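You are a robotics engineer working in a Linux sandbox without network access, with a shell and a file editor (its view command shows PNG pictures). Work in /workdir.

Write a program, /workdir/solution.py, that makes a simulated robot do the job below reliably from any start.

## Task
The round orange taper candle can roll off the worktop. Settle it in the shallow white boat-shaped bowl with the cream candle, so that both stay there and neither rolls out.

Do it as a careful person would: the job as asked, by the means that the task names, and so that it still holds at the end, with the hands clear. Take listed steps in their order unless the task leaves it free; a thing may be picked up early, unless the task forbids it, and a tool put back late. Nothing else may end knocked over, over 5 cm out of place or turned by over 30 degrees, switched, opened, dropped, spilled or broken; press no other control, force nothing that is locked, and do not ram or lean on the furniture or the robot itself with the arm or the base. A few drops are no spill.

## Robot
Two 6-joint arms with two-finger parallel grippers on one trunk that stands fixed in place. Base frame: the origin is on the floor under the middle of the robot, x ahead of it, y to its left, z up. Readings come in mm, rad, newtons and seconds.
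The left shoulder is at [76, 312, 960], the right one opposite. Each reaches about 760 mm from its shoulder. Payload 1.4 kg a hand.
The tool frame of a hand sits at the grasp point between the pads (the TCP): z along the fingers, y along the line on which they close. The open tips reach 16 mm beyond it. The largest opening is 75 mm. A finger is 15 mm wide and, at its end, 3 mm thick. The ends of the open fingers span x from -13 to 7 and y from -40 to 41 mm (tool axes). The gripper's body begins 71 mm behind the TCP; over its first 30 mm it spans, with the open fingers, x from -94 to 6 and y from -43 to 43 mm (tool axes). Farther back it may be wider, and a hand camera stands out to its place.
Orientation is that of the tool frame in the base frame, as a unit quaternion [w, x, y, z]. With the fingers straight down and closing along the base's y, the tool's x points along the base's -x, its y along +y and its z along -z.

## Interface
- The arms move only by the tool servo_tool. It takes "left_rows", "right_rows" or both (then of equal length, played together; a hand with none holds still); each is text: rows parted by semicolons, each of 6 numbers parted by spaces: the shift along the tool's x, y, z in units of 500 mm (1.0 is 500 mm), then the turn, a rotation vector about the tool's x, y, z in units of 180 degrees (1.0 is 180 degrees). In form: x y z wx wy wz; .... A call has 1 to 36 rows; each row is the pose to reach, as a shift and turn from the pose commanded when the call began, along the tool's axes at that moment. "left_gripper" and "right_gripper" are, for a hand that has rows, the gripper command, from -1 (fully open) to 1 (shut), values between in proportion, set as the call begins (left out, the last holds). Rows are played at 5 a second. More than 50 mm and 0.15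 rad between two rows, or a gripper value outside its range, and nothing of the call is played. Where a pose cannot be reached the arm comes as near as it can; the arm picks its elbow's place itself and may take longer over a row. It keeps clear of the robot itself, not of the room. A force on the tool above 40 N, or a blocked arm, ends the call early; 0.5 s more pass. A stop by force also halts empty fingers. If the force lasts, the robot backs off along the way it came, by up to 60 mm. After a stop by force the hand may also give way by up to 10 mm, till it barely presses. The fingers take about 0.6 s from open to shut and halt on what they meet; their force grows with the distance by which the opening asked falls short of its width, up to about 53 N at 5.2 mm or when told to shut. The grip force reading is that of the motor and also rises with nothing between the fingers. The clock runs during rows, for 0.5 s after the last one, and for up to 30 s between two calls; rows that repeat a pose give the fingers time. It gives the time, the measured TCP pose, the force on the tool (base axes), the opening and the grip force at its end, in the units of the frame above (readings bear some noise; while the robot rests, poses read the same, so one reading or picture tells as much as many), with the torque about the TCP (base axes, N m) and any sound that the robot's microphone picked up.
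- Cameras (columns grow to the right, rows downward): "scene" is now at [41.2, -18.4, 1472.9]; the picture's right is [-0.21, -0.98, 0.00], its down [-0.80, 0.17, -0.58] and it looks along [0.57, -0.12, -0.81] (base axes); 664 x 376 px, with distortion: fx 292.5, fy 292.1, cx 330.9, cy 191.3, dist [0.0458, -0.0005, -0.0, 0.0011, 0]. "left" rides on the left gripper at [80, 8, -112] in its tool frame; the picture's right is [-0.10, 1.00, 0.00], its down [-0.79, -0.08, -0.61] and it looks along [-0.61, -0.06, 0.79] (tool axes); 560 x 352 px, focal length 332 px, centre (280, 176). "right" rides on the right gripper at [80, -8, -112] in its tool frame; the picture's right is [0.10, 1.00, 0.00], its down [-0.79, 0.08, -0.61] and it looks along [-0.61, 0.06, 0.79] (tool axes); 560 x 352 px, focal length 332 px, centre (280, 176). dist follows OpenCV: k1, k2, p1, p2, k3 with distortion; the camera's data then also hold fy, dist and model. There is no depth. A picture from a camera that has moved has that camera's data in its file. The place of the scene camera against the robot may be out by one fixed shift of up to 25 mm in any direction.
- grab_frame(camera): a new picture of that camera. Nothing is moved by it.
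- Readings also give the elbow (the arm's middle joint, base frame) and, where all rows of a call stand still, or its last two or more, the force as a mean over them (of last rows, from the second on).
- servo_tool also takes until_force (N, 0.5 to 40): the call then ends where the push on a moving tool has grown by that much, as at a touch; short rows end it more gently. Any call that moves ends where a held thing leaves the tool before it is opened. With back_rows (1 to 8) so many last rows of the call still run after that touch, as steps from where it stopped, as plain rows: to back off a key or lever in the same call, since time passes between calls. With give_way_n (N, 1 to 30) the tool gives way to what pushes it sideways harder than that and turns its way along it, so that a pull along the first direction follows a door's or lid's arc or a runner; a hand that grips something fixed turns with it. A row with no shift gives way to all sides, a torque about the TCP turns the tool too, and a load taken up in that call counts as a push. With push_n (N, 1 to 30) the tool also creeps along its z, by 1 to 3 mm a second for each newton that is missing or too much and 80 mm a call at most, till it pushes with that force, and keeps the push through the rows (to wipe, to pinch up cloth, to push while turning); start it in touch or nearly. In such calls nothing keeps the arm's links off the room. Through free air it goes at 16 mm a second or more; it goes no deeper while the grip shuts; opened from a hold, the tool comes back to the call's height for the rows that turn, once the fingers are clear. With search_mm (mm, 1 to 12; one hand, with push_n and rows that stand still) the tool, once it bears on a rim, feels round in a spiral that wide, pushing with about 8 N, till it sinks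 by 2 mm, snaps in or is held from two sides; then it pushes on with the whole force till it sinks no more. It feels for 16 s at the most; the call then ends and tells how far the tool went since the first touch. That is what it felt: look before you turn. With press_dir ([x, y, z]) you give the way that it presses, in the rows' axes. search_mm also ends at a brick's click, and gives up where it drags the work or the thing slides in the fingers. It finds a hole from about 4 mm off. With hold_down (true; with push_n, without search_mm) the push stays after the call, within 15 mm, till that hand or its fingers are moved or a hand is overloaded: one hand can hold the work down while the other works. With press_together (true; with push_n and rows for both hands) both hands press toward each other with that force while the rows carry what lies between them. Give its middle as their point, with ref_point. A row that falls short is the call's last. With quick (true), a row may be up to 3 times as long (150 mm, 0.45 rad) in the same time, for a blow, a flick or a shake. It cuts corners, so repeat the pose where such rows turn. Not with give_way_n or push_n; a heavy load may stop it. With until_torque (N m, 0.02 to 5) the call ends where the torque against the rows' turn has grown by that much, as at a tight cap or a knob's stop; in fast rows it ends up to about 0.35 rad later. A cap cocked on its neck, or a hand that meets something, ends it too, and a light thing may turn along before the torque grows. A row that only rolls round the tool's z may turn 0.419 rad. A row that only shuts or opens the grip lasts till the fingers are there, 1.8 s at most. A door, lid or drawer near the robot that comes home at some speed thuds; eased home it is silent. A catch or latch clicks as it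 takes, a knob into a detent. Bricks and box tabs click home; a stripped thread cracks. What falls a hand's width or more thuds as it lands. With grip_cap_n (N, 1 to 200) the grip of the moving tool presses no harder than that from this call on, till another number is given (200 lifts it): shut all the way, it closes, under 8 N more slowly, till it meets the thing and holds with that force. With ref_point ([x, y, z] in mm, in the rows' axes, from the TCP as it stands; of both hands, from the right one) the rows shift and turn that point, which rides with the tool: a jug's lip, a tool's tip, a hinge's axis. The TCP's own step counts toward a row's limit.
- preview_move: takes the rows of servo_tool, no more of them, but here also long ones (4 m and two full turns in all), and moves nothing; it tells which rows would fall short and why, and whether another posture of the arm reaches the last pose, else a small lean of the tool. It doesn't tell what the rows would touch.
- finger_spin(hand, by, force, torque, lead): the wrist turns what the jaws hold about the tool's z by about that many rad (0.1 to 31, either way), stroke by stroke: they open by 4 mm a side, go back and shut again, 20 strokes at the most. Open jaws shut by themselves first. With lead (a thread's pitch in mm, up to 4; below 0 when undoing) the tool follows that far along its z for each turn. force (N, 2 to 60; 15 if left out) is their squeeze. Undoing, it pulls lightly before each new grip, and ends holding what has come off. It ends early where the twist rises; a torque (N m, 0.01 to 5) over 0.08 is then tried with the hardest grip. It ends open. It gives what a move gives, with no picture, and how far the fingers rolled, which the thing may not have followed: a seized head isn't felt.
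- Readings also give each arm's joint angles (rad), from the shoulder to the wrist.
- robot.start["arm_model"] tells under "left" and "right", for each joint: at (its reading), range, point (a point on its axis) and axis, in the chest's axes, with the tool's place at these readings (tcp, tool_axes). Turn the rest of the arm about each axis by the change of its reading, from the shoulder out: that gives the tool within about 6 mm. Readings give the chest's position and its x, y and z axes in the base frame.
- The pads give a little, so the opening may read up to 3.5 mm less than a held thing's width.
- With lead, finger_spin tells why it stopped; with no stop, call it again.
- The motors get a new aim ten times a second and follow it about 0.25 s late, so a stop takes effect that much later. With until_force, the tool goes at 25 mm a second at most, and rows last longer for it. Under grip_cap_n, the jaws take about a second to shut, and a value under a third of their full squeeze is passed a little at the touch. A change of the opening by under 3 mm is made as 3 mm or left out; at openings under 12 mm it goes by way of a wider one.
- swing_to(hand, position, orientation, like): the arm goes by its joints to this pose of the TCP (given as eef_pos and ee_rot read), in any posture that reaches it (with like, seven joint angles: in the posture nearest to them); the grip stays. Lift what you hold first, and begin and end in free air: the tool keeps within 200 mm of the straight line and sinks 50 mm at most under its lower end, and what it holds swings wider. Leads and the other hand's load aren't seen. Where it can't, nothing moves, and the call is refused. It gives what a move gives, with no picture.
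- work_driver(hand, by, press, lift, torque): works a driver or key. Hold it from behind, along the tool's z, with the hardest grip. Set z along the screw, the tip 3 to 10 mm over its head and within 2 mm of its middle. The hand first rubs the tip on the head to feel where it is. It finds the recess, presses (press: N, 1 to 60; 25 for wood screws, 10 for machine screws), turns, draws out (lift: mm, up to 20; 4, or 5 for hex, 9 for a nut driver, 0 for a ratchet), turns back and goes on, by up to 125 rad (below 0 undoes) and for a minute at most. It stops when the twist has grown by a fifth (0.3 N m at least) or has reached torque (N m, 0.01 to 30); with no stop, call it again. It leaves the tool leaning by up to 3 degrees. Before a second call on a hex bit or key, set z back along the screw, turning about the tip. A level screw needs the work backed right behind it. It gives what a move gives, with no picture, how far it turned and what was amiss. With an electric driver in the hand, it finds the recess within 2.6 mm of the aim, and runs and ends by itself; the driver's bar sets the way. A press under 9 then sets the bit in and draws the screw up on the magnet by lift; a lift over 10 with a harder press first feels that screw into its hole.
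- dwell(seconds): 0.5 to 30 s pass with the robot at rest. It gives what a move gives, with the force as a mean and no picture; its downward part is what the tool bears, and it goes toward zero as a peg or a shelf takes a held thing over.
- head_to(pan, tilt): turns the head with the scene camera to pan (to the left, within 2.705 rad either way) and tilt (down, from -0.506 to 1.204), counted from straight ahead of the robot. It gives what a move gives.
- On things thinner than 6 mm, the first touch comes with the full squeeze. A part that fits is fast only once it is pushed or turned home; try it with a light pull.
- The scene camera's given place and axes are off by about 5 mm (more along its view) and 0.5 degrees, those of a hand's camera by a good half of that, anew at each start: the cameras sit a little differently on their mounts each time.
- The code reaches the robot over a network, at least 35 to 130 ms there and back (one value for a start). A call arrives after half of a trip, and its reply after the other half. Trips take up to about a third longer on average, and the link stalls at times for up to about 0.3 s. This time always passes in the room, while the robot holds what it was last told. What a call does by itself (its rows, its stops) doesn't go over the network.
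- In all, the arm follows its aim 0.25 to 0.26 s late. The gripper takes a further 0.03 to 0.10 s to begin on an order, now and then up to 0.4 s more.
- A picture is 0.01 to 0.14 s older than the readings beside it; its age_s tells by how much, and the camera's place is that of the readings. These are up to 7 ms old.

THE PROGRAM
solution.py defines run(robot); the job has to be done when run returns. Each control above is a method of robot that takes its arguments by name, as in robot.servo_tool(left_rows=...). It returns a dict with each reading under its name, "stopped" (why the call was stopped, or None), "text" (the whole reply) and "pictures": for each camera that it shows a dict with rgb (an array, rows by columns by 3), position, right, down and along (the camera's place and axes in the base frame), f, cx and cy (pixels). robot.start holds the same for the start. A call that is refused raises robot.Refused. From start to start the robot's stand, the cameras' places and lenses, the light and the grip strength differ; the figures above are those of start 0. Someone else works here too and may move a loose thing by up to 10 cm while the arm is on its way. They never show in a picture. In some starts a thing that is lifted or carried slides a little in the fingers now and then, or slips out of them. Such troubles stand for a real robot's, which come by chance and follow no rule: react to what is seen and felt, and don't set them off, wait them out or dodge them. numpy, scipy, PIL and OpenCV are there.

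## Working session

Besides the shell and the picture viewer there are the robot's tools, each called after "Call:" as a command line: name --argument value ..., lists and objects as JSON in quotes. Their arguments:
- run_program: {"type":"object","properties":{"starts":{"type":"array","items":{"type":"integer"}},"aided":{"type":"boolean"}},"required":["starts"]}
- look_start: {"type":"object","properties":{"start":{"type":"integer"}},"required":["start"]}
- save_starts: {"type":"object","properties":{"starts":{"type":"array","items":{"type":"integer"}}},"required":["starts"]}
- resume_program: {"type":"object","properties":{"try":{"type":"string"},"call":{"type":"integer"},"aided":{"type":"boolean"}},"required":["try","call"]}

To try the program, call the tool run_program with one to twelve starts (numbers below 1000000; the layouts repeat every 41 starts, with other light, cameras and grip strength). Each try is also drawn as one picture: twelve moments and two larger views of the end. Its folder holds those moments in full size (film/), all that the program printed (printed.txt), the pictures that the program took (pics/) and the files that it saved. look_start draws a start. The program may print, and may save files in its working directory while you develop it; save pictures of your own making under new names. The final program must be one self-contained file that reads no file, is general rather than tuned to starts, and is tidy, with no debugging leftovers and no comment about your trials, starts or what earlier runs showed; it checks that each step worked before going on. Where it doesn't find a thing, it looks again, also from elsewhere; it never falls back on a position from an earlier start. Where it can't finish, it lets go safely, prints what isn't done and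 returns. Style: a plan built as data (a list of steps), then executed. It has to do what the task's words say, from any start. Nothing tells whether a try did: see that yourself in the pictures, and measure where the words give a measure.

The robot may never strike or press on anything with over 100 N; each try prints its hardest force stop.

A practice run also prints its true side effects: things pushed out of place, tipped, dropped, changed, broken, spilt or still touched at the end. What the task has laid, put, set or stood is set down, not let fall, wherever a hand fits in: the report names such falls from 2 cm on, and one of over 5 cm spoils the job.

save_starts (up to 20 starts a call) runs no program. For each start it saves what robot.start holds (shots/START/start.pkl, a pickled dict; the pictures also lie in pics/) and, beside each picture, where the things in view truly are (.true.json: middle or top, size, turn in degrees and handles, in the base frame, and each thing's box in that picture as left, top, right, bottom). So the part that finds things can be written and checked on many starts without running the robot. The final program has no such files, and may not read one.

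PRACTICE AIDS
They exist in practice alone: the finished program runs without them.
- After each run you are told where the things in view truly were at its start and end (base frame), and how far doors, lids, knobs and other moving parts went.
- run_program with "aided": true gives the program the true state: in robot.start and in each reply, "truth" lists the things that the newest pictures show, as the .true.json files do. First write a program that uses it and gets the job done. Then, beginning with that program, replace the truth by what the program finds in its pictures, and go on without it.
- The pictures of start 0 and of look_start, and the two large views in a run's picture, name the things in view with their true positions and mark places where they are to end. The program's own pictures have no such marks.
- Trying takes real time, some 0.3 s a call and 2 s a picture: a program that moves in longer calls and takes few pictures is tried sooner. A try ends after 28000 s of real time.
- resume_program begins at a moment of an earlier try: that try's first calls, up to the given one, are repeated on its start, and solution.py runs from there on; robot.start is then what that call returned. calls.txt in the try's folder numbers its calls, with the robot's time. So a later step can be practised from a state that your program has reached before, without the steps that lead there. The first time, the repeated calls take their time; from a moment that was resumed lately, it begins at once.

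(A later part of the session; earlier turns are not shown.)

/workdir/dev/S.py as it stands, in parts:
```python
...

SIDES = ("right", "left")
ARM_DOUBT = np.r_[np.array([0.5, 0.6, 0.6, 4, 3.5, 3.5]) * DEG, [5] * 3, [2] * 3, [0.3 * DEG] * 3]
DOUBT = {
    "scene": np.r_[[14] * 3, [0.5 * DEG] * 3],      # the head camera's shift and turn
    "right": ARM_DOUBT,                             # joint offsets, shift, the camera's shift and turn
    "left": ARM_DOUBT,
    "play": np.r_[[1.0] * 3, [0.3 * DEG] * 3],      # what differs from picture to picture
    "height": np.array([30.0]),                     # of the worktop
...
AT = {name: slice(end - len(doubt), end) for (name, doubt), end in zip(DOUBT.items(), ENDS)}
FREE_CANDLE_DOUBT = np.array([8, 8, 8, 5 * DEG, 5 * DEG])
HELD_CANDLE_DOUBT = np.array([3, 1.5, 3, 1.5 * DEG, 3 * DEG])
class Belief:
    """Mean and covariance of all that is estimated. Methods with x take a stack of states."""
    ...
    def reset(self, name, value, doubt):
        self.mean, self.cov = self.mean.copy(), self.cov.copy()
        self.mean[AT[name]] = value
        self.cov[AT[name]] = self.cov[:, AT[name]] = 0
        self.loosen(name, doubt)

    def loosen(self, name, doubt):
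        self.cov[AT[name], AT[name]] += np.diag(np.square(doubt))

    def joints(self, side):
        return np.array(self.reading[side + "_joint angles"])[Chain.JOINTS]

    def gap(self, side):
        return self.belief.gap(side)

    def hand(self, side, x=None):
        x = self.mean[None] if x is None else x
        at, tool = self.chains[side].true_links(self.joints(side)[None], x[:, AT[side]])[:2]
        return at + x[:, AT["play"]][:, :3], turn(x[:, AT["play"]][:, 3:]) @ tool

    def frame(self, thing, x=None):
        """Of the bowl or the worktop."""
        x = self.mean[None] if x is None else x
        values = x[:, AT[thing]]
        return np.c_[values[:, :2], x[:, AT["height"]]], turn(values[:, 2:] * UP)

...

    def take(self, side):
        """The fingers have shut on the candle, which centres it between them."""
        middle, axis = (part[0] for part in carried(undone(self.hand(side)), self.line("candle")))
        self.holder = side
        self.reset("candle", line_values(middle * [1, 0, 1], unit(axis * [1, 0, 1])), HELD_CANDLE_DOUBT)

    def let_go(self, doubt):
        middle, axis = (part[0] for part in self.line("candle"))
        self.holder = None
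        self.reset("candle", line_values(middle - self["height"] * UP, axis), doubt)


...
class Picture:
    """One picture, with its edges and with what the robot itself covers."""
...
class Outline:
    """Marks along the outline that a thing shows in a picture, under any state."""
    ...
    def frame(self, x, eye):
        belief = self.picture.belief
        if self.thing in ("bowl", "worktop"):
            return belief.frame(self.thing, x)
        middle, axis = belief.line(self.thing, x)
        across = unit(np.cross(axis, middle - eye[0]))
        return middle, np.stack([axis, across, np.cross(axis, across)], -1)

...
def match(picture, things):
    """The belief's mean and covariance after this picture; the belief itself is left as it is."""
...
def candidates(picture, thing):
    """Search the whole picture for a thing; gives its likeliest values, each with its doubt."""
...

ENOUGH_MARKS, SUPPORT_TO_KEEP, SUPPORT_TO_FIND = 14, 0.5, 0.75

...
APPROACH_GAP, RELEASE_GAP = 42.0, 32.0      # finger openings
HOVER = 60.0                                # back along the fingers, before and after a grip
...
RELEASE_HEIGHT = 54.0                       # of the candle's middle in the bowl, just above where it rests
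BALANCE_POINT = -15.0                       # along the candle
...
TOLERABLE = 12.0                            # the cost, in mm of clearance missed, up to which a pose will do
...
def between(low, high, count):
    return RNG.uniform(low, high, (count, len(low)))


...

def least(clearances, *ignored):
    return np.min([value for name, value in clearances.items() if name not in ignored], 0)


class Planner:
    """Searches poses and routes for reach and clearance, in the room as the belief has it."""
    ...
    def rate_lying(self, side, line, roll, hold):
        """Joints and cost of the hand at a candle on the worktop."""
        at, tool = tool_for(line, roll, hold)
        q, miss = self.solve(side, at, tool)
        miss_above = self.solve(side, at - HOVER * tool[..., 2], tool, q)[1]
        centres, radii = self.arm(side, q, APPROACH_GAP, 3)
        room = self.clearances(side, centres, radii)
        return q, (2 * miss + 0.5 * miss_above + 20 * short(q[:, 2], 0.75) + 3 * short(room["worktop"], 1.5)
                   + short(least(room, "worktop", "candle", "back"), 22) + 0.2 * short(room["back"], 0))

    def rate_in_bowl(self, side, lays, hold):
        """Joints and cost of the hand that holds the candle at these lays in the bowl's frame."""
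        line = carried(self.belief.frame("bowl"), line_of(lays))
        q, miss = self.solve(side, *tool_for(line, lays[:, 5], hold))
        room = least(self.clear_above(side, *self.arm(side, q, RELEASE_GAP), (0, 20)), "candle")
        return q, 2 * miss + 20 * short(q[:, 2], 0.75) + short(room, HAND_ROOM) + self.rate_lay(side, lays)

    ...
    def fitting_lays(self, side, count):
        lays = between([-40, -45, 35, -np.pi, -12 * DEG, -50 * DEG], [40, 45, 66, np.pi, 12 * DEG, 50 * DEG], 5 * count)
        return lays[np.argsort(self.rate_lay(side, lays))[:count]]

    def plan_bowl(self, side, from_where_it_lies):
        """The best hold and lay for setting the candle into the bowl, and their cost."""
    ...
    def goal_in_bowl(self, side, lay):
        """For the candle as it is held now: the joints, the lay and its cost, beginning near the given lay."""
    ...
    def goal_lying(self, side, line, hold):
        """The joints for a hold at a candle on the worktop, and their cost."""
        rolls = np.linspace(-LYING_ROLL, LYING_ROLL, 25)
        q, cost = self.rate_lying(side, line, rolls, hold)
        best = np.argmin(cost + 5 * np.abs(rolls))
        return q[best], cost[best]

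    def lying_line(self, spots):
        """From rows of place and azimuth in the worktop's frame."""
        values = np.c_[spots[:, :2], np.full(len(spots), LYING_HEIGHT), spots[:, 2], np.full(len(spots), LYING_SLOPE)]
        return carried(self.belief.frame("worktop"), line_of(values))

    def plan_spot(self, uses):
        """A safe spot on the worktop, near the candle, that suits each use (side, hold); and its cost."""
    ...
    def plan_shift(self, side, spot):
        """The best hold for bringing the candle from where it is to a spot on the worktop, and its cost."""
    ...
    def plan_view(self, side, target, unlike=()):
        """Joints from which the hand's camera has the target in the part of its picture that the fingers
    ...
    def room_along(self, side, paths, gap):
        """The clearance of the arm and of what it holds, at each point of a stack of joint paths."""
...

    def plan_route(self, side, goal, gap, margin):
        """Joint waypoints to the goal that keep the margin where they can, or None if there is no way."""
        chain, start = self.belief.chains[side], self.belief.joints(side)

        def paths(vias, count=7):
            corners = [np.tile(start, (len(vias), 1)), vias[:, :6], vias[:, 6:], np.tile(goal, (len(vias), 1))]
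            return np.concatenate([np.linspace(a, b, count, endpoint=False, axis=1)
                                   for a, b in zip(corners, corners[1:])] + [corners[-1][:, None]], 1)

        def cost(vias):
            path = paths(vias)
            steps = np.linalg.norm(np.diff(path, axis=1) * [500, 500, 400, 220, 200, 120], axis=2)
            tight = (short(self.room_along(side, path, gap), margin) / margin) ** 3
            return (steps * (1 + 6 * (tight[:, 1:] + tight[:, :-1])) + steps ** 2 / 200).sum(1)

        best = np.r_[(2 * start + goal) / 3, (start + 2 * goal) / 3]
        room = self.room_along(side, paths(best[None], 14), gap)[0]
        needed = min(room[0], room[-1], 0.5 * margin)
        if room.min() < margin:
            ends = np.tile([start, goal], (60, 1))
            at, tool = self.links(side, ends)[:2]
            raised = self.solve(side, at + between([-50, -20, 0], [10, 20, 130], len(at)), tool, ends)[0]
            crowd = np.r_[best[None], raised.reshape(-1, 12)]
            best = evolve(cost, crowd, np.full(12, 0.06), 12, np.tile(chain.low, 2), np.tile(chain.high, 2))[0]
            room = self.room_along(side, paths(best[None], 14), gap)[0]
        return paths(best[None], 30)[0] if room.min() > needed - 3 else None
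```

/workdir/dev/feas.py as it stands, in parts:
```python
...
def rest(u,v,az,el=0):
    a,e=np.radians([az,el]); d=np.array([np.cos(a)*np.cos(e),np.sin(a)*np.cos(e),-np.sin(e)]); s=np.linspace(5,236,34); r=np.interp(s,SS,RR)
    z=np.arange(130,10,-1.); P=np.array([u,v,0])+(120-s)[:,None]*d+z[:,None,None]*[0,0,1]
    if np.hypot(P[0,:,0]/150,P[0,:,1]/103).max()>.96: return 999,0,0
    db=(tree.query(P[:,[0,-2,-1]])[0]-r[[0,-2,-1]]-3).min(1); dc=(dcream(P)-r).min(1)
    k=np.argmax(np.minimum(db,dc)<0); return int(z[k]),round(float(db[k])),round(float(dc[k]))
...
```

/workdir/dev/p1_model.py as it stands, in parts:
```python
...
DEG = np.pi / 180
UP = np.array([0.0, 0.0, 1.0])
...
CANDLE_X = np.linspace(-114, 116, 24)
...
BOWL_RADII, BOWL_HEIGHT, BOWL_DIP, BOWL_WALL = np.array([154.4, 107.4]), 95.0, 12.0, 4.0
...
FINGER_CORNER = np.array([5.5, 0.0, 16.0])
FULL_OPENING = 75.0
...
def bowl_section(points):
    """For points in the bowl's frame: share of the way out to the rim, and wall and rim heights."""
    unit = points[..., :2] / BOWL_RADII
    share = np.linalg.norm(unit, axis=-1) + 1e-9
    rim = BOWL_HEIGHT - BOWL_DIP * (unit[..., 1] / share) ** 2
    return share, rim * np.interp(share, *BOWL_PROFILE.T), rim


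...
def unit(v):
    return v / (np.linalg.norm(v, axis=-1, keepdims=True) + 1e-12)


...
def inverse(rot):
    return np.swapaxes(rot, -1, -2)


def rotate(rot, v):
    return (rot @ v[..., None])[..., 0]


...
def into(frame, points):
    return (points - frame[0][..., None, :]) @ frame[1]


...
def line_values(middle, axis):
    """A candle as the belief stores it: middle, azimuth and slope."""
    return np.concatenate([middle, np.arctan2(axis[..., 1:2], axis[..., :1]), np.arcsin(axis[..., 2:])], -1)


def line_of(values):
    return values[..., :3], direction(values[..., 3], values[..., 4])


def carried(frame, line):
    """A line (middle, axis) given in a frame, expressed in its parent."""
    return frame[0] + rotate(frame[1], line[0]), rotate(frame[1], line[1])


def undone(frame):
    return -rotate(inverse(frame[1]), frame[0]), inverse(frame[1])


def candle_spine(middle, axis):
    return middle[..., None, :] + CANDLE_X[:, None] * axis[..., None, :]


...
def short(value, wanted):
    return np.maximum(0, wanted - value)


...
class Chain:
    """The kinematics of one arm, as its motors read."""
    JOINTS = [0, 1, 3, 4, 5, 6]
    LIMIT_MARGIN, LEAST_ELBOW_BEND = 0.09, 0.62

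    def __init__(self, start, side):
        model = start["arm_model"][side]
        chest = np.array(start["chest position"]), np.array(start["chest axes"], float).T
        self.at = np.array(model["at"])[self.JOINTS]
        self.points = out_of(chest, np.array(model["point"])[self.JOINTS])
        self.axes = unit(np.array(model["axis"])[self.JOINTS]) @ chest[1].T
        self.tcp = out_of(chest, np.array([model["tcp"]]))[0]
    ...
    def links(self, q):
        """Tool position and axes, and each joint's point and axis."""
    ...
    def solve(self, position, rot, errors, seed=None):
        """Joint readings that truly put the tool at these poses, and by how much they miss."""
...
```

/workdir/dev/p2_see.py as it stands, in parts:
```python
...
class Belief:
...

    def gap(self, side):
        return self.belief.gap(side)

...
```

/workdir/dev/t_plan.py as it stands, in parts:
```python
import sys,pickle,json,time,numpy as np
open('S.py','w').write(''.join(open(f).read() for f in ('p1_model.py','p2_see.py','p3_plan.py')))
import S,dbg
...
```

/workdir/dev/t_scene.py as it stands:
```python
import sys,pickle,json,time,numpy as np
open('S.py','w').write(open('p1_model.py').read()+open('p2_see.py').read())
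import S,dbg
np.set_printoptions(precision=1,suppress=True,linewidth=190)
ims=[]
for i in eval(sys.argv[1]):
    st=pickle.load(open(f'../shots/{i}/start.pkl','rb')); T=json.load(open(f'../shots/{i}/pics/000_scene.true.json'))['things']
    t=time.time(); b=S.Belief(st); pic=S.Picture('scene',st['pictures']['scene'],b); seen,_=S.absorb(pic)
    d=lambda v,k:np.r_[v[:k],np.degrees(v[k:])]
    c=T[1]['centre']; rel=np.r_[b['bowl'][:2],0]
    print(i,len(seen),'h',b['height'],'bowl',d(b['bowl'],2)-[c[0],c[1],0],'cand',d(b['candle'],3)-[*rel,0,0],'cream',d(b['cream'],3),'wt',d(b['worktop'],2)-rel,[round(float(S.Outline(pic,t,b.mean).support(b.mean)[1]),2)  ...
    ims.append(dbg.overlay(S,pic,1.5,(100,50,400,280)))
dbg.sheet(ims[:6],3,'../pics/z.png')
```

```bash
cd /workdir/dev; python - <<'E'
s=open('p1_model.py').read()
s=s.replace('LIMIT_MARGIN, LEAST_ELBOW_BEND = 0.09, 0.62','LIMIT_MARGIN, LEAST_ELBOW_BEND = 0.09, 0.42')
open('p1_model.py','w').write(s)
s=open('p3_plan.py').read()
s=s.replace('20 * short(q[:, 2], 0.75)','stretch(q)')
s=s.replace('''def least(''','''def stretch(q):
    """The cost of an arm that is nearly straight."""
    return 15 * short(q[:, 2], 0.75) + 60 * short(q[:, 2], 0.6)


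def least(''')
s=s.replace('''    def plan_route(self''','''    def plan_step_back(self, side, distance):
        """Joints a short way back along the fingers, or as near to that way as is clear."""
        start = self.belief.joints(side)
        at, tool = self.links(side, start)[:2]
        leans = np.r_[np.zeros((1, 3)), between([-0.4, -0.4, 0], [0.4, 0.4, 1.2], 150)]
        q, miss = self.solve(side, at + distance * unit(leans - tool[0, :, 2]), np.tile(tool, (len(leans), 1, 1)), start)
        room = self.room_along(side, np.linspace(np.tile(start, (len(q), 1)), q, 6, axis=1), self.belief.gap(side))
        return q[np.argmin((short(room, 20) ** 2).mean(1) / 10 + 0.2 * miss + np.linalg.norm(leans, axis=1))]

    def plan_route(self''')
open('p3_plan.py','w').write(s)

s=open('p2_see.py').read()
s=s.replace('"play": np.r_[[1.0] * 3, [0.3 * DEG] * 3],','"play": np.r_[[0.4] * 3, [0.15 * DEG] * 3],')
s=s.replace('''FREE_CANDLE_DOUBT =''','''ARM_DRIFT = np.r_[np.array([0.2, 0.2, 0.2, 0.4, 0.4, 0.4]) * DEG, [1] * 3, [0] * 6]    # after a move of 1 rad
FREE_CANDLE_DOUBT =''')
s=s.replace('''    def take(self, side):''','''    def allow_for_nudges(self):
        """Loose things may have shifted since the last look, the candle most easily along its length."""
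        self.loosen("bowl", [0.7, 0.7, 0.3 * DEG])
        self.loosen("cream", [0.7, 0.7, 0.4, 0.3 * DEG, 0.2 * DEG])
        self.loosen("candle", [1.5, 0.3, 1.5, 0.3 * DEG, 2.5 * DEG] if self.holder else [2, 2, 0.3, DEG, 0.1 * DEG])
        slide = np.r_[10 * line_of(self["candle"])[1], 0, 0]
        self.cov[AT["candle"], AT["candle"]] += np.outer(slide, slide)

    def take(self, side):''')
a=s.index('ENOUGH_MARKS, SUPPORT_TO_KEEP')
s=s[:a]+'''ENOUGH_MARKS = 14
SUPPORT_TO_KEEP, SUPPORT_TO_FIND, SUPPORT_BEYOND_DOUBT = 0.55, 0.75, 0.85


def locate(picture, thing, count_now, share_now):
    """Search the picture for a thing anew; the best find goes into the belief if it beats the present fit."""
    belief = picture.belief
    before = belief.mean, belief.cov
    best, most = before, 1.25 * count_now * share_now ** 3
    for values, doubt in candidates(picture, thing):
        belief.reset(thing, values, doubt)
        x, cov = match(picture, [thing])
        belief.mean, belief.cov = before
        count, share = Outline(picture, thing, x).support(x)
        if count >= 2 * ENOUGH_MARKS and share >= max(SUPPORT_TO_FIND, share_now) and count * share ** 3 > most:
            best, most = (x, cov), count * share ** 3
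    belief.mean, belief.cov = best
    return best is not before


def absorb(picture):
    """Update the belief with a picture; a thing that is not where it was is searched for.
    Gives the things that the picture confirms."""
    belief = picture.belief
    belief.reset("play", 0, DOUBT["play"])
    seen, support = [thing for thing in THINGS if thing in belief.known], {}
    while seen:
        x, cov = match(picture, seen)
        support.update({thing: Outline(picture, thing, x).support(x) for thing in seen})
        fitting = [thing for thing in seen if support[thing][0] >= ENOUGH_MARKS and support[thing][1] >= SUPPORT_TO_KEEP]
        if fitting == seen:
            belief.mean, belief.cov = x, cov
            break
        seen = fitting
    seen = set(seen)
    for thing in THINGS:
        count, share = support.get(thing, (0, 0))
        if thing in seen and share >= SUPPORT_BEYOND_DOUBT or thing == "worktop" and thing in belief.known:
            continue
        may_search = thing == "candle" or picture.camera == "scene" and (thing == "bowl" or "bowl" in seen)
        if may_search and locate(picture, thing, count, share):
            belief.known.add(thing)
            seen.add(thing)
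    return seen


'''
s=s.replace('''SIDES = ("right", "left")
''','''SIDES, THINGS = ("right", "left"), ("bowl", "candle", "cream", "worktop")
''')
open('p2_see.py','w').write(s)
E
cat > p4_job.py <<'E'
# ------------------------------------------------------------------ the job

BRISK, CAREFUL, SLOW = 26.0, 14.0, 5.0      # mm a row
ROWS_PER_CALL, ROUNDS = 34, 24
HELD_GAPS = (7.0, 24.0)
HEAD_SWEEP = [(-0.2, 0.85), (0.25, 0.95), (-0.6, 0.9), (0.6, 0.95)]


class Setback(Exception):
    """A step did not work out, so that the job has to be looked at afresh."""


def gripper_for(gap):
    return 1 - 2 * gap / FULL_OPENING


def path_lengths(at, tool):
    """The way covered up to each pose, with turns counted at a hand's length."""
    turns = Rotation.from_matrix(tool[1:] @ inverse(tool[:-1])).magnitude()
    return np.r_[0, np.cumsum(np.maximum(np.linalg.norm(np.diff(at, axis=0), axis=1), 220 * turns) + 1e-6)]


class Job:
    def __init__(self, robot):
        self.robot = robot
        self.belief = Belief(robot.start)
        self.planner = Planner(self.belief)
        self.rest = {side: self.belief.joints(side) for side in SIDES}
        self.calibrated = set()     # arms whose errors have been measured
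        self.low_hand = None        # a hand that is down among the things
        self.surveyed = False       # whether the belief shows the things as they are now

    # Moving

    def send(self, side, path, **options):
        """One call that takes the tool through the poses of these joints."""
        belief = self.belief
        chain, start = belief.chains[side], belief.joints(side)
        at, tool = chain.links(np.r_[start[None], path])[:2]
        rows = np.c_[(at[1:] - at[0]) @ tool[0] / 500, Rotation.from_matrix(tool[0].T @ tool[1:]).as_rotvec() / np.pi]
        text = "; ".join(" ".join(f"{value:.5f}" for value in row) for row in rows)
        belief.reading = self.robot.servo_tool(**{side + "_rows": text}, **options)
        belief.loosen(side, ARM_DRIFT * np.sqrt(np.abs(belief.joints(side) - start).max()))
        if belief.reading["stopped"]:
            self.set_fingers(side, None)
        self.check_hold()
        if belief.reading["stopped"]:
            raise Setback(f"the {side} arm was stopped: {belief.reading['stopped']}")

    def check_hold(self):
        belief = self.belief
        if belief.holder and not HELD_GAPS[0] < belief.gap(belief.holder) < HELD_GAPS[1]:
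            belief.let_go(FREE_CANDLE_DOUBT)
            belief.known.discard("candle")
            raise Setback("the candle is not in the fingers")

    def set_fingers(self, side, gap):
        """Open or shut to this gap (None: as last told), and give the fingers time."""
        order = {} if gap is None else {side + "_gripper": gripper_for(gap)}
        self.robot.servo_tool(**{side + "_rows": "; ".join(["0 0 0 0 0 0"] * 5)}, **order)

    def follow(self, side, path, pace, stop_short=0.0):
        """Along a joint path, up to the given way before its end."""
        lengths = path_lengths(*self.belief.chains[side].links(path)[:2])
        way = lengths[-1] - stop_short
        if way > 0:
            marks = np.linspace(0, way, int(way / pace) + 2)[1:]
            rows = np.stack([np.interp(marks, lengths, column) for column in path.T], 1)
            for part in np.array_split(rows, len(rows) // ROWS_PER_CALL + 1):
                self.send(side, np.r_[part, part[-1:], part[-1:]])

    def glide(self, side, goal, tolerance=np.inf):
        """Straight to joints nearby, then make up for the arm's sag."""
        for _ in range(3):
            self.follow(side, np.linspace(self.belief.joints(side), goal, 12), SLOW)
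            at = self.planner.links(side, np.array([self.belief.joints(side), goal]))[0]
            if np.linalg.norm(at[1] - at[0]) < tolerance:
                break

    def travel(self, side, goal, margin, pace, stop_short=0.0):
        for _ in range(3):
            route = self.planner.plan_route(side, goal, self.belief.gap(side), margin)
            if route is not None:
                return self.follow(side, route, pace, stop_short)
        raise Setback(f"no clear way for the {side} arm")

    # Looking

    def look(self, *cameras):
        """Refine the belief with a picture from each camera; gives the things that they confirm."""
        self.belief.allow_for_nudges()
        seen = set()
        for camera in cameras:
            data = self.robot.grab_frame(camera=camera)["pictures"][camera]
            seen |= absorb(Picture(camera, data, self.belief))
        return seen

    def look_for_candle(self, side):
        for _ in range(2):
            if "candle" in self.look("scene", side):
                return
            self.set_fingers(side, None)
            self.check_hold()
        raise Setback("the candle is not to be seen")

    def view(self, side, target, unlike=()):
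        """Take the hand's camera to where it overlooks the target, and look."""
        self.travel(side, self.planner.plan_view(side, target, unlike), 50, BRISK)
        return self.look("scene", side)

    def bowl_middle(self):
        return self.belief.frame("bowl")[0][0] + 0.7 * BOWL_HEIGHT * UP

    def bowl_side(self):
        """The arm whose shoulder is nearer to the bowl."""
        return min(SIDES, key=lambda side: np.linalg.norm(self.belief.chains[side].points[1] - self.bowl_middle()))

    def in_bowl(self, thing):
        """Whether a candle's weight and lower end lie well within the bowl."""
        spine = into(self.belief.frame("bowl"), candle_spine(*self.belief.line(thing)))[0]
        points = np.array([spine[np.argmin(np.abs(CANDLE_X - BALANCE_POINT))], spine[np.argmin(spine[:, 2])]])
        share, _, rim = bowl_section(points)
        return bool((share < 0.85).all() and (points[:, 2] < rim - [0, 20]).all())

    # Steps

    def survey(self):
        """Find all the things: with the head as it is, then turned, then with a hand's camera."""
        belief = self.belief
        seen = self.look("scene", *(side for side in SIDES if side in self.calibrated))
        for pan, tilt in HEAD_SWEEP + HEAD_SWEEP[:1]:
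            if seen.issuperset(THINGS[:3]) and "worktop" in belief.known:
                break
            belief.reading = self.robot.head_to(pan=pan, tilt=tilt)
            belief.loosen("scene", DOUBT["scene"] * [0.15, 0.15, 0.15, 1, 1, 1])
            seen |= self.look("scene")
        if belief.known.issuperset({"bowl", "worktop"}):
            side, views = self.bowl_side(), []
            for shift in (0, 250, 0):
                if seen.issuperset(THINGS[:3]):
                    break
                views.append(belief.joints(side))
                seen |= self.view(side, self.bowl_middle() + rotate(belief.frame("worktop")[1][0], np.array([-shift / 2, shift, 0])), views)
        lost = [thing for thing in THINGS if thing not in (belief.known if thing == "worktop" else seen)]
        if lost:
            raise Setback("not found: " + ", ".join(lost))
        self.surveyed = True

    def calibrate(self, side):
        """Measure the arm's errors by looking at the bowl with its camera."""
        tried = []
        for _ in range(3):
            self.travel(side, self.planner.plan_view(side, self.bowl_middle(), tried), 50, BRISK)
            self.look("scene")
            if "bowl" in self.look(side):
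                return self.calibrated.add(side)
            tried.append(self.belief.joints(side))
        raise Setback(f"the {side} hand's camera does not find the bowl")

    def reach(self, side, hold):
        """Bring the open fingers round the candle, looking on the way down."""
        belief, planner = self.belief, self.planner

        def pose(back):
            goal, cost = planner.goal_lying(side, belief.line("candle"), hold)
            if cost > 2 * TOLERABLE:
                raise Setback("the candle has moved out of the way of this grip")
            at, tool = planner.links(side, goal)[:2]
            return planner.solve(side, at - back * tool[..., 2], tool, goal)[0][0]

        def error():
            """Of the fingers against the candle: along it, across, in height, and the turn at 100 mm."""
            middle, axis = (part[0] for part in carried(undone(belief.hand(side)), belief.line("candle")))
            wished, along = line_of(hold)
            miss = middle - wished + axis * ((FINGER_CORNER - middle) @ axis) - along * ((FINGER_CORNER - wished) @ along)
            return np.abs([(middle - wished) @ along, miss[1], miss @ np.cross(along, [0, 1, 0]), 100 * axis[1]])

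        self.set_fingers(side, APPROACH_GAP)
        self.travel(side, pose(HOVER), 40, BRISK)
        self.look_for_candle(side)
        if (error() > [HOVER + 10, 20, HOVER + 20, 20]).any():
            raise Setback("the candle has moved")
        self.low_hand = side
        for back in (25, 0, 0, 0):
            self.glide(side, pose(back), 3 if back else 1.5)
            self.look_for_candle(side)
            if (error() < [8, 3, 1.8, 6]).all():
                return
            if (error() > [back + 25, 9, back + 10, 20]).any():
                break
        if (error() > [12, 7, 3, 10]).any():
            raise Setback("the fingers are not round the candle")

    def grip(self, side):
        self.set_fingers(side, 0)
        self.belief.take(side)
        self.check_hold()

    def lift(self, side):
        self.glide(side, self.planner.plan_step_back(side, 25))
        self.look_for_candle(side)

    def lower_into_bowl(self, side, lay):
        """Carry the candle to just above where it will rest, looking on the way."""
        belief, planner = self.belief, self.planner
        for stop_short in (110, 35, 0, 0, 0):
            goal, lay, cost = planner.goal_in_bowl(side, lay)
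            if cost > 1.5 * TOLERABLE:
                raise Setback("as the candle is held now, the hand has no room in the bowl")
            if stop_short:
                self.travel(side, goal, 28, CAREFUL, stop_short)
            else:
                self.travel(side, goal, 10, SLOW)
                self.glide(side, goal, 1.5)
            self.look_for_candle(side)
            middle, axis = (part[0] for part in carried(undone(belief.frame("bowl")), belief.line("candle")))
            if not stop_short and self.in_bowl("candle") and middle[2] < max(lay[2], RELEASE_HEIGHT - 2) + 3:
                return
        raise Setback("the candle did not get down into the bowl")

    def lower_onto_worktop(self, side, spot):
        belief, planner = self.belief, self.planner
        line = planner.lying_line(spot[None])
        for stop_short in (20, 0, 0):
            goal, cost = planner.goal_lying(side, line, belief["candle"])
            self.travel(side, goal, 15, CAREFUL if stop_short else SLOW, stop_short)
            if not stop_short:
                self.glide(side, goal, 1.5)
            self.look_for_candle(side)
            if not stop_short and belief.line("candle")[0][0, 2] < line[0][0, 2] + 3:
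                return
        raise Setback("the candle did not get down onto the worktop")

    def release(self, side):
        self.set_fingers(side, RELEASE_GAP)
        self.belief.let_go(FREE_CANDLE_DOUBT)
        self.surveyed = False
        if self.belief.gap(side) < RELEASE_GAP - 5:
            raise Setback("the fingers did not open")

    def withdraw(self, side):
        self.glide(side, self.planner.plan_step_back(side, HOVER))
        self.low_hand = None

    def stand_by(self, side):
        """The arm that serves the bowl overlooks it; the other goes back to where it was."""
        goal = self.planner.plan_view(side, self.bowl_middle()) if side == self.bowl_side() else self.rest[side]
        self.travel(side, goal, 45, BRISK)

    def stays_at_rest(self):
        """Whether both candles lie in the bowl, and still lie so a while later."""
        def spines():
            return np.array([candle_spine(*self.belief.line(thing))[0] for thing in ("candle", "cream")])
        before = spines()
        self.belief.reading = self.robot.dwell(seconds=3)
        seen = self.look("scene", self.bowl_side())
        return (seen.issuperset({"candle", "cream"}) and np.linalg.norm(spines() - before, axis=-1).max() < 8
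                and self.in_bowl("candle") and self.in_bowl("cream"))

    # Plans

    def picking(self, side, hold):
        return [(self.reach, side, hold), (self.grip, side), (self.lift, side)]

    def leaving(self, side):
        return [(self.release, side), (self.withdraw, side), (self.stand_by, side), (self.survey,)]

    def plan(self):
        """The next steps, as a list of (action, arguments...); empty when the job is done."""
        belief, planner = self.belief, self.planner
        if belief.holder:
            return self.plan_for_held_candle(belief.holder)
        if self.low_hand:
            side = self.low_hand
            return [(self.set_fingers, side, RELEASE_GAP), (self.withdraw, side), (self.stand_by, side)]
        if not self.surveyed:
            return [(self.survey,)]
        side = self.bowl_side()
        if side not in self.calibrated:
            return [(self.calibrate, side)]
        if self.in_bowl("candle"):
            return [] if self.stays_at_rest() else [(self.survey,)]
        hold, lay, cost = planner.plan_bowl(side, True)
        if cost < TOLERABLE:
            return self.picking(side, hold) + [(self.lower_into_bowl, side, lay)] + self.leaving(side)

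        # The grip that suits the bowl is out of reach where the candle lies: shift the candle first.
        hold, _, cost = planner.plan_bowl(side, False)
        spot = planner.plan_spot([(side, hold)])[0]
        shifts = {mover: planner.plan_shift(mover, spot) for mover in SIDES}
        mover = min(SIDES, key=lambda name: shifts[name][1] + 4 * (name != side))
        if max(cost, shifts[mover][1]) > 1.5 * TOLERABLE:
            raise Setback("the candle or the bowl is out of reach")
        if mover not in self.calibrated:
            return [(self.calibrate, mover)]
        return self.picking(mover, shifts[mover][0]) + [(self.lower_onto_worktop, mover, spot)] + self.leaving(mover)

    def plan_for_held_candle(self, side):
        """Into the bowl if the hold allows it, else back onto the worktop for a new grip."""
        self.look("scene", side)
        lays = self.planner.fitting_lays(side, 1500)
        lay = lays[np.argmin(self.planner.rate_in_bowl(side, lays, self.belief["candle"])[1])]
        for _ in range(2):
            _, lay, cost = self.planner.goal_in_bowl(side, lay)
        if cost < TOLERABLE:
            return [(self.lower_into_bowl, side, lay)] + self.leaving(side)
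        return self.laying_down(side) + self.leaving(side)

    def laying_down(self, side):
        return [(self.lower_onto_worktop, side, self.planner.plan_spot([(side, self.belief["candle"])])[0])]


def execute(steps):
    for action, *arguments in steps:
        action(*arguments)


def run(robot):
    job, trouble = Job(robot), "it ran out of tries"
    for _ in range(ROUNDS):
        try:
            steps = job.plan()
            if not steps:
                print("Done: both candles lie at rest in the bowl.")
                return
            execute(steps)
        except (Setback, robot.Refused) as setback:
            job.surveyed, trouble = False, str(setback)
            print("Setback:", trouble)
    print("Not done: the orange candle is not settled in the bowl with the cream one;", trouble)
E
sed -i 's/        self.robot.servo_tool(\*\*{side + "_rows": "; ".join(\["0 0 0 0 0 0"\] \* 5)}, \*\*order)/        self.belief.reading = self.robot.servo_tool(**{side + "_rows": "; ".join(["0 0 0 0 0 0"] * 5)}, **order)/' p4_job.py
cat > p5_debug.py <<'E'


# ---- DEBUG
import pickle as _pk, time as _tm, copy as _cp, traceback as _tb
np.set_printoptions(precision=1, suppress=True, linewidth=250)
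_LOG = []
_d = lambda v, k: np.r_[v[:k], np.degrees(v[k:])]
_absorb, _run = absorb, run
_T = {}
def absorb(p):
    b = p.belief; pre = (b.mean.copy(), b.cov.copy(), set(b.known), b.holder)
    seen = _absorb(p)
    _LOG.append(dict(camera=p.camera, data=p.data, reading={k: v for k, v in b.reading.items() if k != 'pictures'}, pre=pre, post=(b.mean.copy(), b.cov.copy(), set(b.known), b.holder), truth=_T.get('t')))
    sup = ' '.join('%s%s:%d/%.2f' % (t[:2], '' if t in seen else '!', *Outline(p, t, b.mean).support(b.mean)) for t in THINGS if t in b.known)
    m, a = (x[0] for x in b.line('candle')); rel = line_values(*(x[0] for x in carried(undone(b.frame('bowl')), b.line('candle'))))
    tr = ''
    if _T.get('t'):
        th = _T['t']['things'] if isinstance(_T['t'], dict) else _T['t']
        tr = ' TRUE ' + ' '.join(str([round(v) for v in t['centre']]) + '%d/%d' % (t['yaw'], t['tilt']) for t in th if 'candle' in t['name'] or 'bowl' in t['name'])
    print('   #%d %s t=%.0f' % (len(_LOG) - 1, p.camera, b.reading['t']), sup, 'h', b['height'], 'bowl', _d(b['bowl'], 2), 'cand', _d(line_values(m, a), 3), 'inbowl', _d(rel, 3), ('hold %s' % _d(b['candle'], 3)) if b.holder else '', tr)
    return seen
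def _wrap(cls, name, show):
    f = getattr(cls, name)
    def g(self, *a, **k):
        t = _tm.process_time()
        if show is None: print(name, *[_d(x, 3) if isinstance(x, np.ndarray) and len(x) > 3 else x for x in a])
        r = f(self, *a, **k)
        if show: print('   ', name, show(self, a, r), '(%.1fs)' % (_tm.process_time() - t))
        return r
    setattr(cls, name, g)
for _n in 'survey calibrate reach grip lift lower_into_bowl lower_onto_worktop release withdraw stand_by stays_at_rest'.split(): _wrap(Job, _n, None)
_wrap(Planner, 'plan_bowl', lambda s, a, r: (a, _d(r[0], 3), _d(r[1], 3), round(r[2], 1), 'J', np.degrees(s.belief[a[0]][:6])))
_wrap(Planner, 'goal_in_bowl', lambda s, a, r: (np.degrees(r[0]), _d(r[1], 3), round(r[2], 1)))
_wrap(Planner, 'goal_lying', lambda s, a, r: (np.degrees(r[0]), round(r[1], 1)))
_wrap(Planner, 'plan_spot', lambda s, a, r: (_d(r[0], 2), round(r[1], 1)))
_wrap(Planner, 'plan_shift', lambda s, a, r: (a[0], _d(r[0], 3), round(r[1], 1)))
_wrap(Planner, 'plan_route', lambda s, a, r: None if r is None else s.room_along(a[0], r[None, ::6], a[2])[0].round())
_wrap(Job, 'send', lambda s, a, r: (len(a[1]), 'err', np.diff(s.planner.links(a[0], np.array([a[1][-1], s.belief.joints(a[0])]))[0], axis=0)[0], 'F', s.belief.reading[a[0] + '_wrist_force'], 'gap', s.belief.gap(a[0])))
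_wrap(Job, 'set_fingers', lambda s, a, r: (a, s.belief.gap(a[0]), s.belief.reading[a[0] + '_finger_force']))
class _Proxy:
    def __init__(s, r): s._r = r
    def __getattr__(s, n): return getattr(s._r, n)
    def grab_frame(s, **k):
        r = s._r.grab_frame(**k); _T['t'] = r.get('truth'); return r
def run(robot):
    try: _run(_Proxy(robot))
    except Exception: _tb.print_exc(); print(_tb.format_exc())
    finally: _pk.dump((robot.start, _LOG), open('log.pkl', 'wb'))
E
cat > build.sh <<'E'
cd /workdir/dev; cat p1_model.py p2_see.py p3_plan.py p4_job.py > S.py; cp S.py ../solution.py; [ "$1" = debug ] && cat p5_debug.py >> ../solution.py; python -c "import sys; sys.path.insert(0,'..'); import solution" ; wc -l S.py; rm -rf ../__pycache__
E
sh build.sh debug
```

```text
1285 S.py
```

Call:
run_program --starts '[1]' --aided true

```text
start 1: the program ran to its end; ended at 1 s after 1 calls; force stops 0; side effects: none; picture: runs/005_start1/film.png
truly, at the start (base frame, mm): taper candle middle [475.0, 49.0, 929.0], turned -90.0 degrees; boat-shaped fruit bowl middle [635.0, -208.0, 967.0], turned -128.0 degrees; taper candle middle [584.0, -230.0, 986.0], turned -85.0 degrees
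truly, at the end (base frame, mm): taper candle middle [475.0, 49.0, 929.0], turned -90.0 degrees; boat-shaped fruit bowl middle [635.0, -208.0, 967.0], turned -128.0 degrees; taper candle middle [584.0, -230.0, 986.0], turned -85.0 degrees
survey
Traceback (most recent call last):
  File "solution.py", line 1331, in run
    try: _run(_Proxy(robot))
         ~~~~^^^^^^^^^^^^^^^
  File "solution.py", line 1281, in run
    execute(steps)
    ~~~~~~~^^^^^^^
  File "solution.py", line 1270, in execute
    action(*arguments)
    ~~~~~~^^^^^^^^^^^^
  File "solution.py", line 1312, in g
    r = f(self, *a, **k)
  File "solution.py", line 1085, in survey
    seen = self.look("scene", *(side for side in SIDES if side in self.calibrated))
  File "solution.py", line 1050, in look
    seen |= absorb(Picture(camera, data, self.belief))
                   ~~~~~~~^^^^^^^^^^^^^^^^^^^^^^^^^^^
  File "solution.py", line 380, in __init__
    self.covered = self.robot_mask()
                   ~~~~~~~~~~~~~~~^^
  File "solution.py", line 427, in robot_mask
    for name, spheres in hand_parts(self.belief.gap(side)).items()
                                    ~~~~~~~~~~~~~~~^^^^^^
  File "solution.py", line 274, in gap
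    return self.belief.gap(side)
           ^^^^^^^^^^^
AttributeError: 'Belief' object has no attribute 'belief'
Traceback (most recent call last):
  File "solution.py", line 1331, in run
    try: _run(_Proxy(robot))
         ~~~~^^^^^^^^^^^^^^^
  File "solution.py", line 1281, in run
    execute(steps)
    ~~~~~~~^^^^^^^
  File "solution.py", line 1270, in execute
    action(*arguments)
    ~~~~~~^^^^^^^^^^^^
  File "solution.py", line 1312, in g
    r = f(self, *a, **k)
  File "solution.py", line 1085, in survey
    seen = self.look("scene", *(side for side in SIDES if side in self.calibrated))
  File "solution.py", line 1050, in look
    seen |= absorb(Picture(camera, data, self.belief))
                   ~~~~~~~^^^^^^^^^^^^^^^^^^^^^^^^^^^
  File "solution.py", line 380, in __init__
    self.covered = self.robot_mask()
                   ~~~~~~~~~~~~~~~^^
  File "solution.py", line 427, in robot_mask
    for name, spheres in hand_parts(self.belief.gap(side)).items()
                                    ~~~~~~~~~~~~~~~^^^^^^
  File "solution.py", line 274, in gap
    return self.belief.gap(side)
           ^^^^^^^^^^^
AttributeError: 'Belief' object has no attribute 'belief'
```

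```bash
cd /workdir/dev; python - <<'E'
s=open('p2_see.py').read()
s=s.replace('''    def gap(self, side):
        return self.belief.gap(side)''','''    def gap(self, side):
        return self.reading[side + "_finger_gap"]''')
open('p2_see.py','w').write(s)
E
wc -l p?_*.py; sh build.sh debug; sed -i 's/seen,_=S.absorb/seen=S.absorb/' t_scene.py; python t_scene.py "[1]"; sh build.sh debug
```

```text
  223 p1_model.py
  456 p2_see.py
  276 p3_plan.py
  330 p4_job.py
   48 p5_debug.py
 1333 total
1285 S.py
1 4 h [929.8] bowl [-5.3 12.4 51.7] cand [-161.7  253.4    8.6 -179.5   -1.4] cream [-50.2  28.6  64.  145.3  24.3] wt [-233.6 -177.3   -0.1] [1.0, 0.95, 0.98, 0.97] 5.2
1285 S.py
```

Call:
run_program --starts '[1]' --aided true

```text
start 1: the program ran to its end; ended at 221 s after 86 calls; force stops 0; side effects: none; picture: runs/006_start1/film.png
truly, at the start (base frame, mm): taper candle middle [475.0, 49.0, 929.0], turned -90.0 degrees; boat-shaped fruit bowl middle [635.0, -208.0, 967.0], turned -128.0 degrees; taper candle middle [584.0, -230.0, 986.0], turned -85.0 degrees
truly, at the end (base frame, mm): taper candle middle [654.0, -222.0, 972.0], turned -31.0 degrees; boat-shaped fruit bowl middle [635.0, -208.0, 967.0], turned -128.0 degrees; taper candle middle [584.0, -230.0, 986.0], turned -84.0 degrees; potted fern middle [729.0, 29.0, 1096.0], turned -90.0 degrees
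  goal_in_bowl (array([ 11.2,  47.9,  44. ,  44.4,  81. , -48.9]), array([  11.5,  -17.5,   53.9, -173.5,   -1.1,   26. ]), np.float64(0.3)) (0.6s)
    plan_route [13. 13. 13. 13. 13. 13. 13. 13. 12. 12. 11. 10.  8.  6.  4.  2.] (1.5s)
    send (12, 'err', array([ 0.5, -4.4,  2.7]), 'F', [-7.1, -0.6, -2.6], 'gap', 17.8) (0.0s)
    send (4, 'err', array([ 0.1, -0.2, -0.1]), 'F', [-6.1, -1.3, -2.0], 'gap', 17.8) (0.0s)
   #37 scene t=202 bo:36/0.94 ca!:12/0.17 cr:17/1.00 wo:25/1.00 h [925.7] bowl [ 633.1 -204.1   51.5] cand [ 654.3 -206.4  979.6 -121.8   -1.2] inbowl [  11.4  -18.    53.8 -173.3   -1.2] hold [ 23.6  -0.3  -1.6   0.7 -34.7]  TRUE [651, -217, 980]-33/91 [635, -208, 967]-128/0 [584, -230, 986]-85/66
   #38 right t=202 bo:19/0.95 ca:32/0.81 cr:17/0.94 wo!:0/0.00 h [925.9] bowl [ 633.2 -203.9   51.4] cand [ 631.  -245.1  977.7 -124.2   11.3] inbowl [ -33.6  -24.    51.8 -175.6   11.3] hold [ 60.5   0.2 -25.2  -4.3 -46.9]  TRUE [651, -217, 980]-33/91 [635, -208, 967]-128/0 [584, -230, 986]-85/66
release right
    set_fingers (('right', 32.0), 31.9, 0.2) (0.0s)
withdraw right
    send (15, 'err', array([ 6.5,  2.5, -8.2]), 'F', [6.9, 1.1, 2.3], 'gap', 31.9) (0.0s)
stand_by right
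    plan_route [33. 49. 59. 58. 57. 56. 54. 52. 49. 46. 43. 41. 43. 50. 59. 71.] (1.3s)
    send (15, 'err', array([-2.1,  3.2,  3.8]), 'F', [1.4, -0.7, 1.3], 'gap', 31.9) (0.0s)
survey
   #39 scene t=216 bo:52/0.94 ca:51/1.00 cr:34/1.00 wo:35/1.00 h [926.] bowl [ 631.2 -208.6   51.2] cand [ 644.3 -221.7  978.7 -125.6    4.9] inbowl [  -2.   -18.5   52.7 -176.8    4.9]   TRUE [654, -222, 972]-31/89 [635, -208, 967]-128/0 [584, -230, 986]-84/66
   #40 right t=216 bo:50/0.98 ca:58/1.00 cr:49/0.88 wo:16/1.00 h [925.8] bowl [ 631.3 -207.9   51.4] cand [ 645.4 -223.2  977.2 -123.     3.2] inbowl [  -3.2  -20.5   51.4 -174.4    3.2]   TRUE [654, -222, 972]-31/89 [635, -208, 967]-128/0 [584, -230, 986]-84/66
stays_at_rest
   #41 scene t=221 bo:52/1.00 ca:50/1.00 cr:35/1.00 wo:36/1.00 h [925.9] bowl [ 631.3 -207.9   51.3] cand [ 646.1 -222.5  976.8 -123.1    3. ] inbowl [  -2.1  -20.7   50.9 -174.4    3. ]   TRUE [654, -222, 972]-31/89 [635, -208, 967]-128/0 [584, -230, 986]-84/66
   #42 right t=221 bo:50/0.98 ca:58/1.00 cr:49/0.82 wo:16/1.00 h [926.] bowl [ 631.2 -207.8   51.2] cand [ 646.2 -222.8  976.6 -122.9    3. ] inbowl [  -2.2  -21.1   50.7 -174.1    3. ]   TRUE [654, -222, 972]-31/89 [635, -208, 967]-128/0 [584, -230, 986]-84/66
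Done: both candles lie at rest in the bowl.
```

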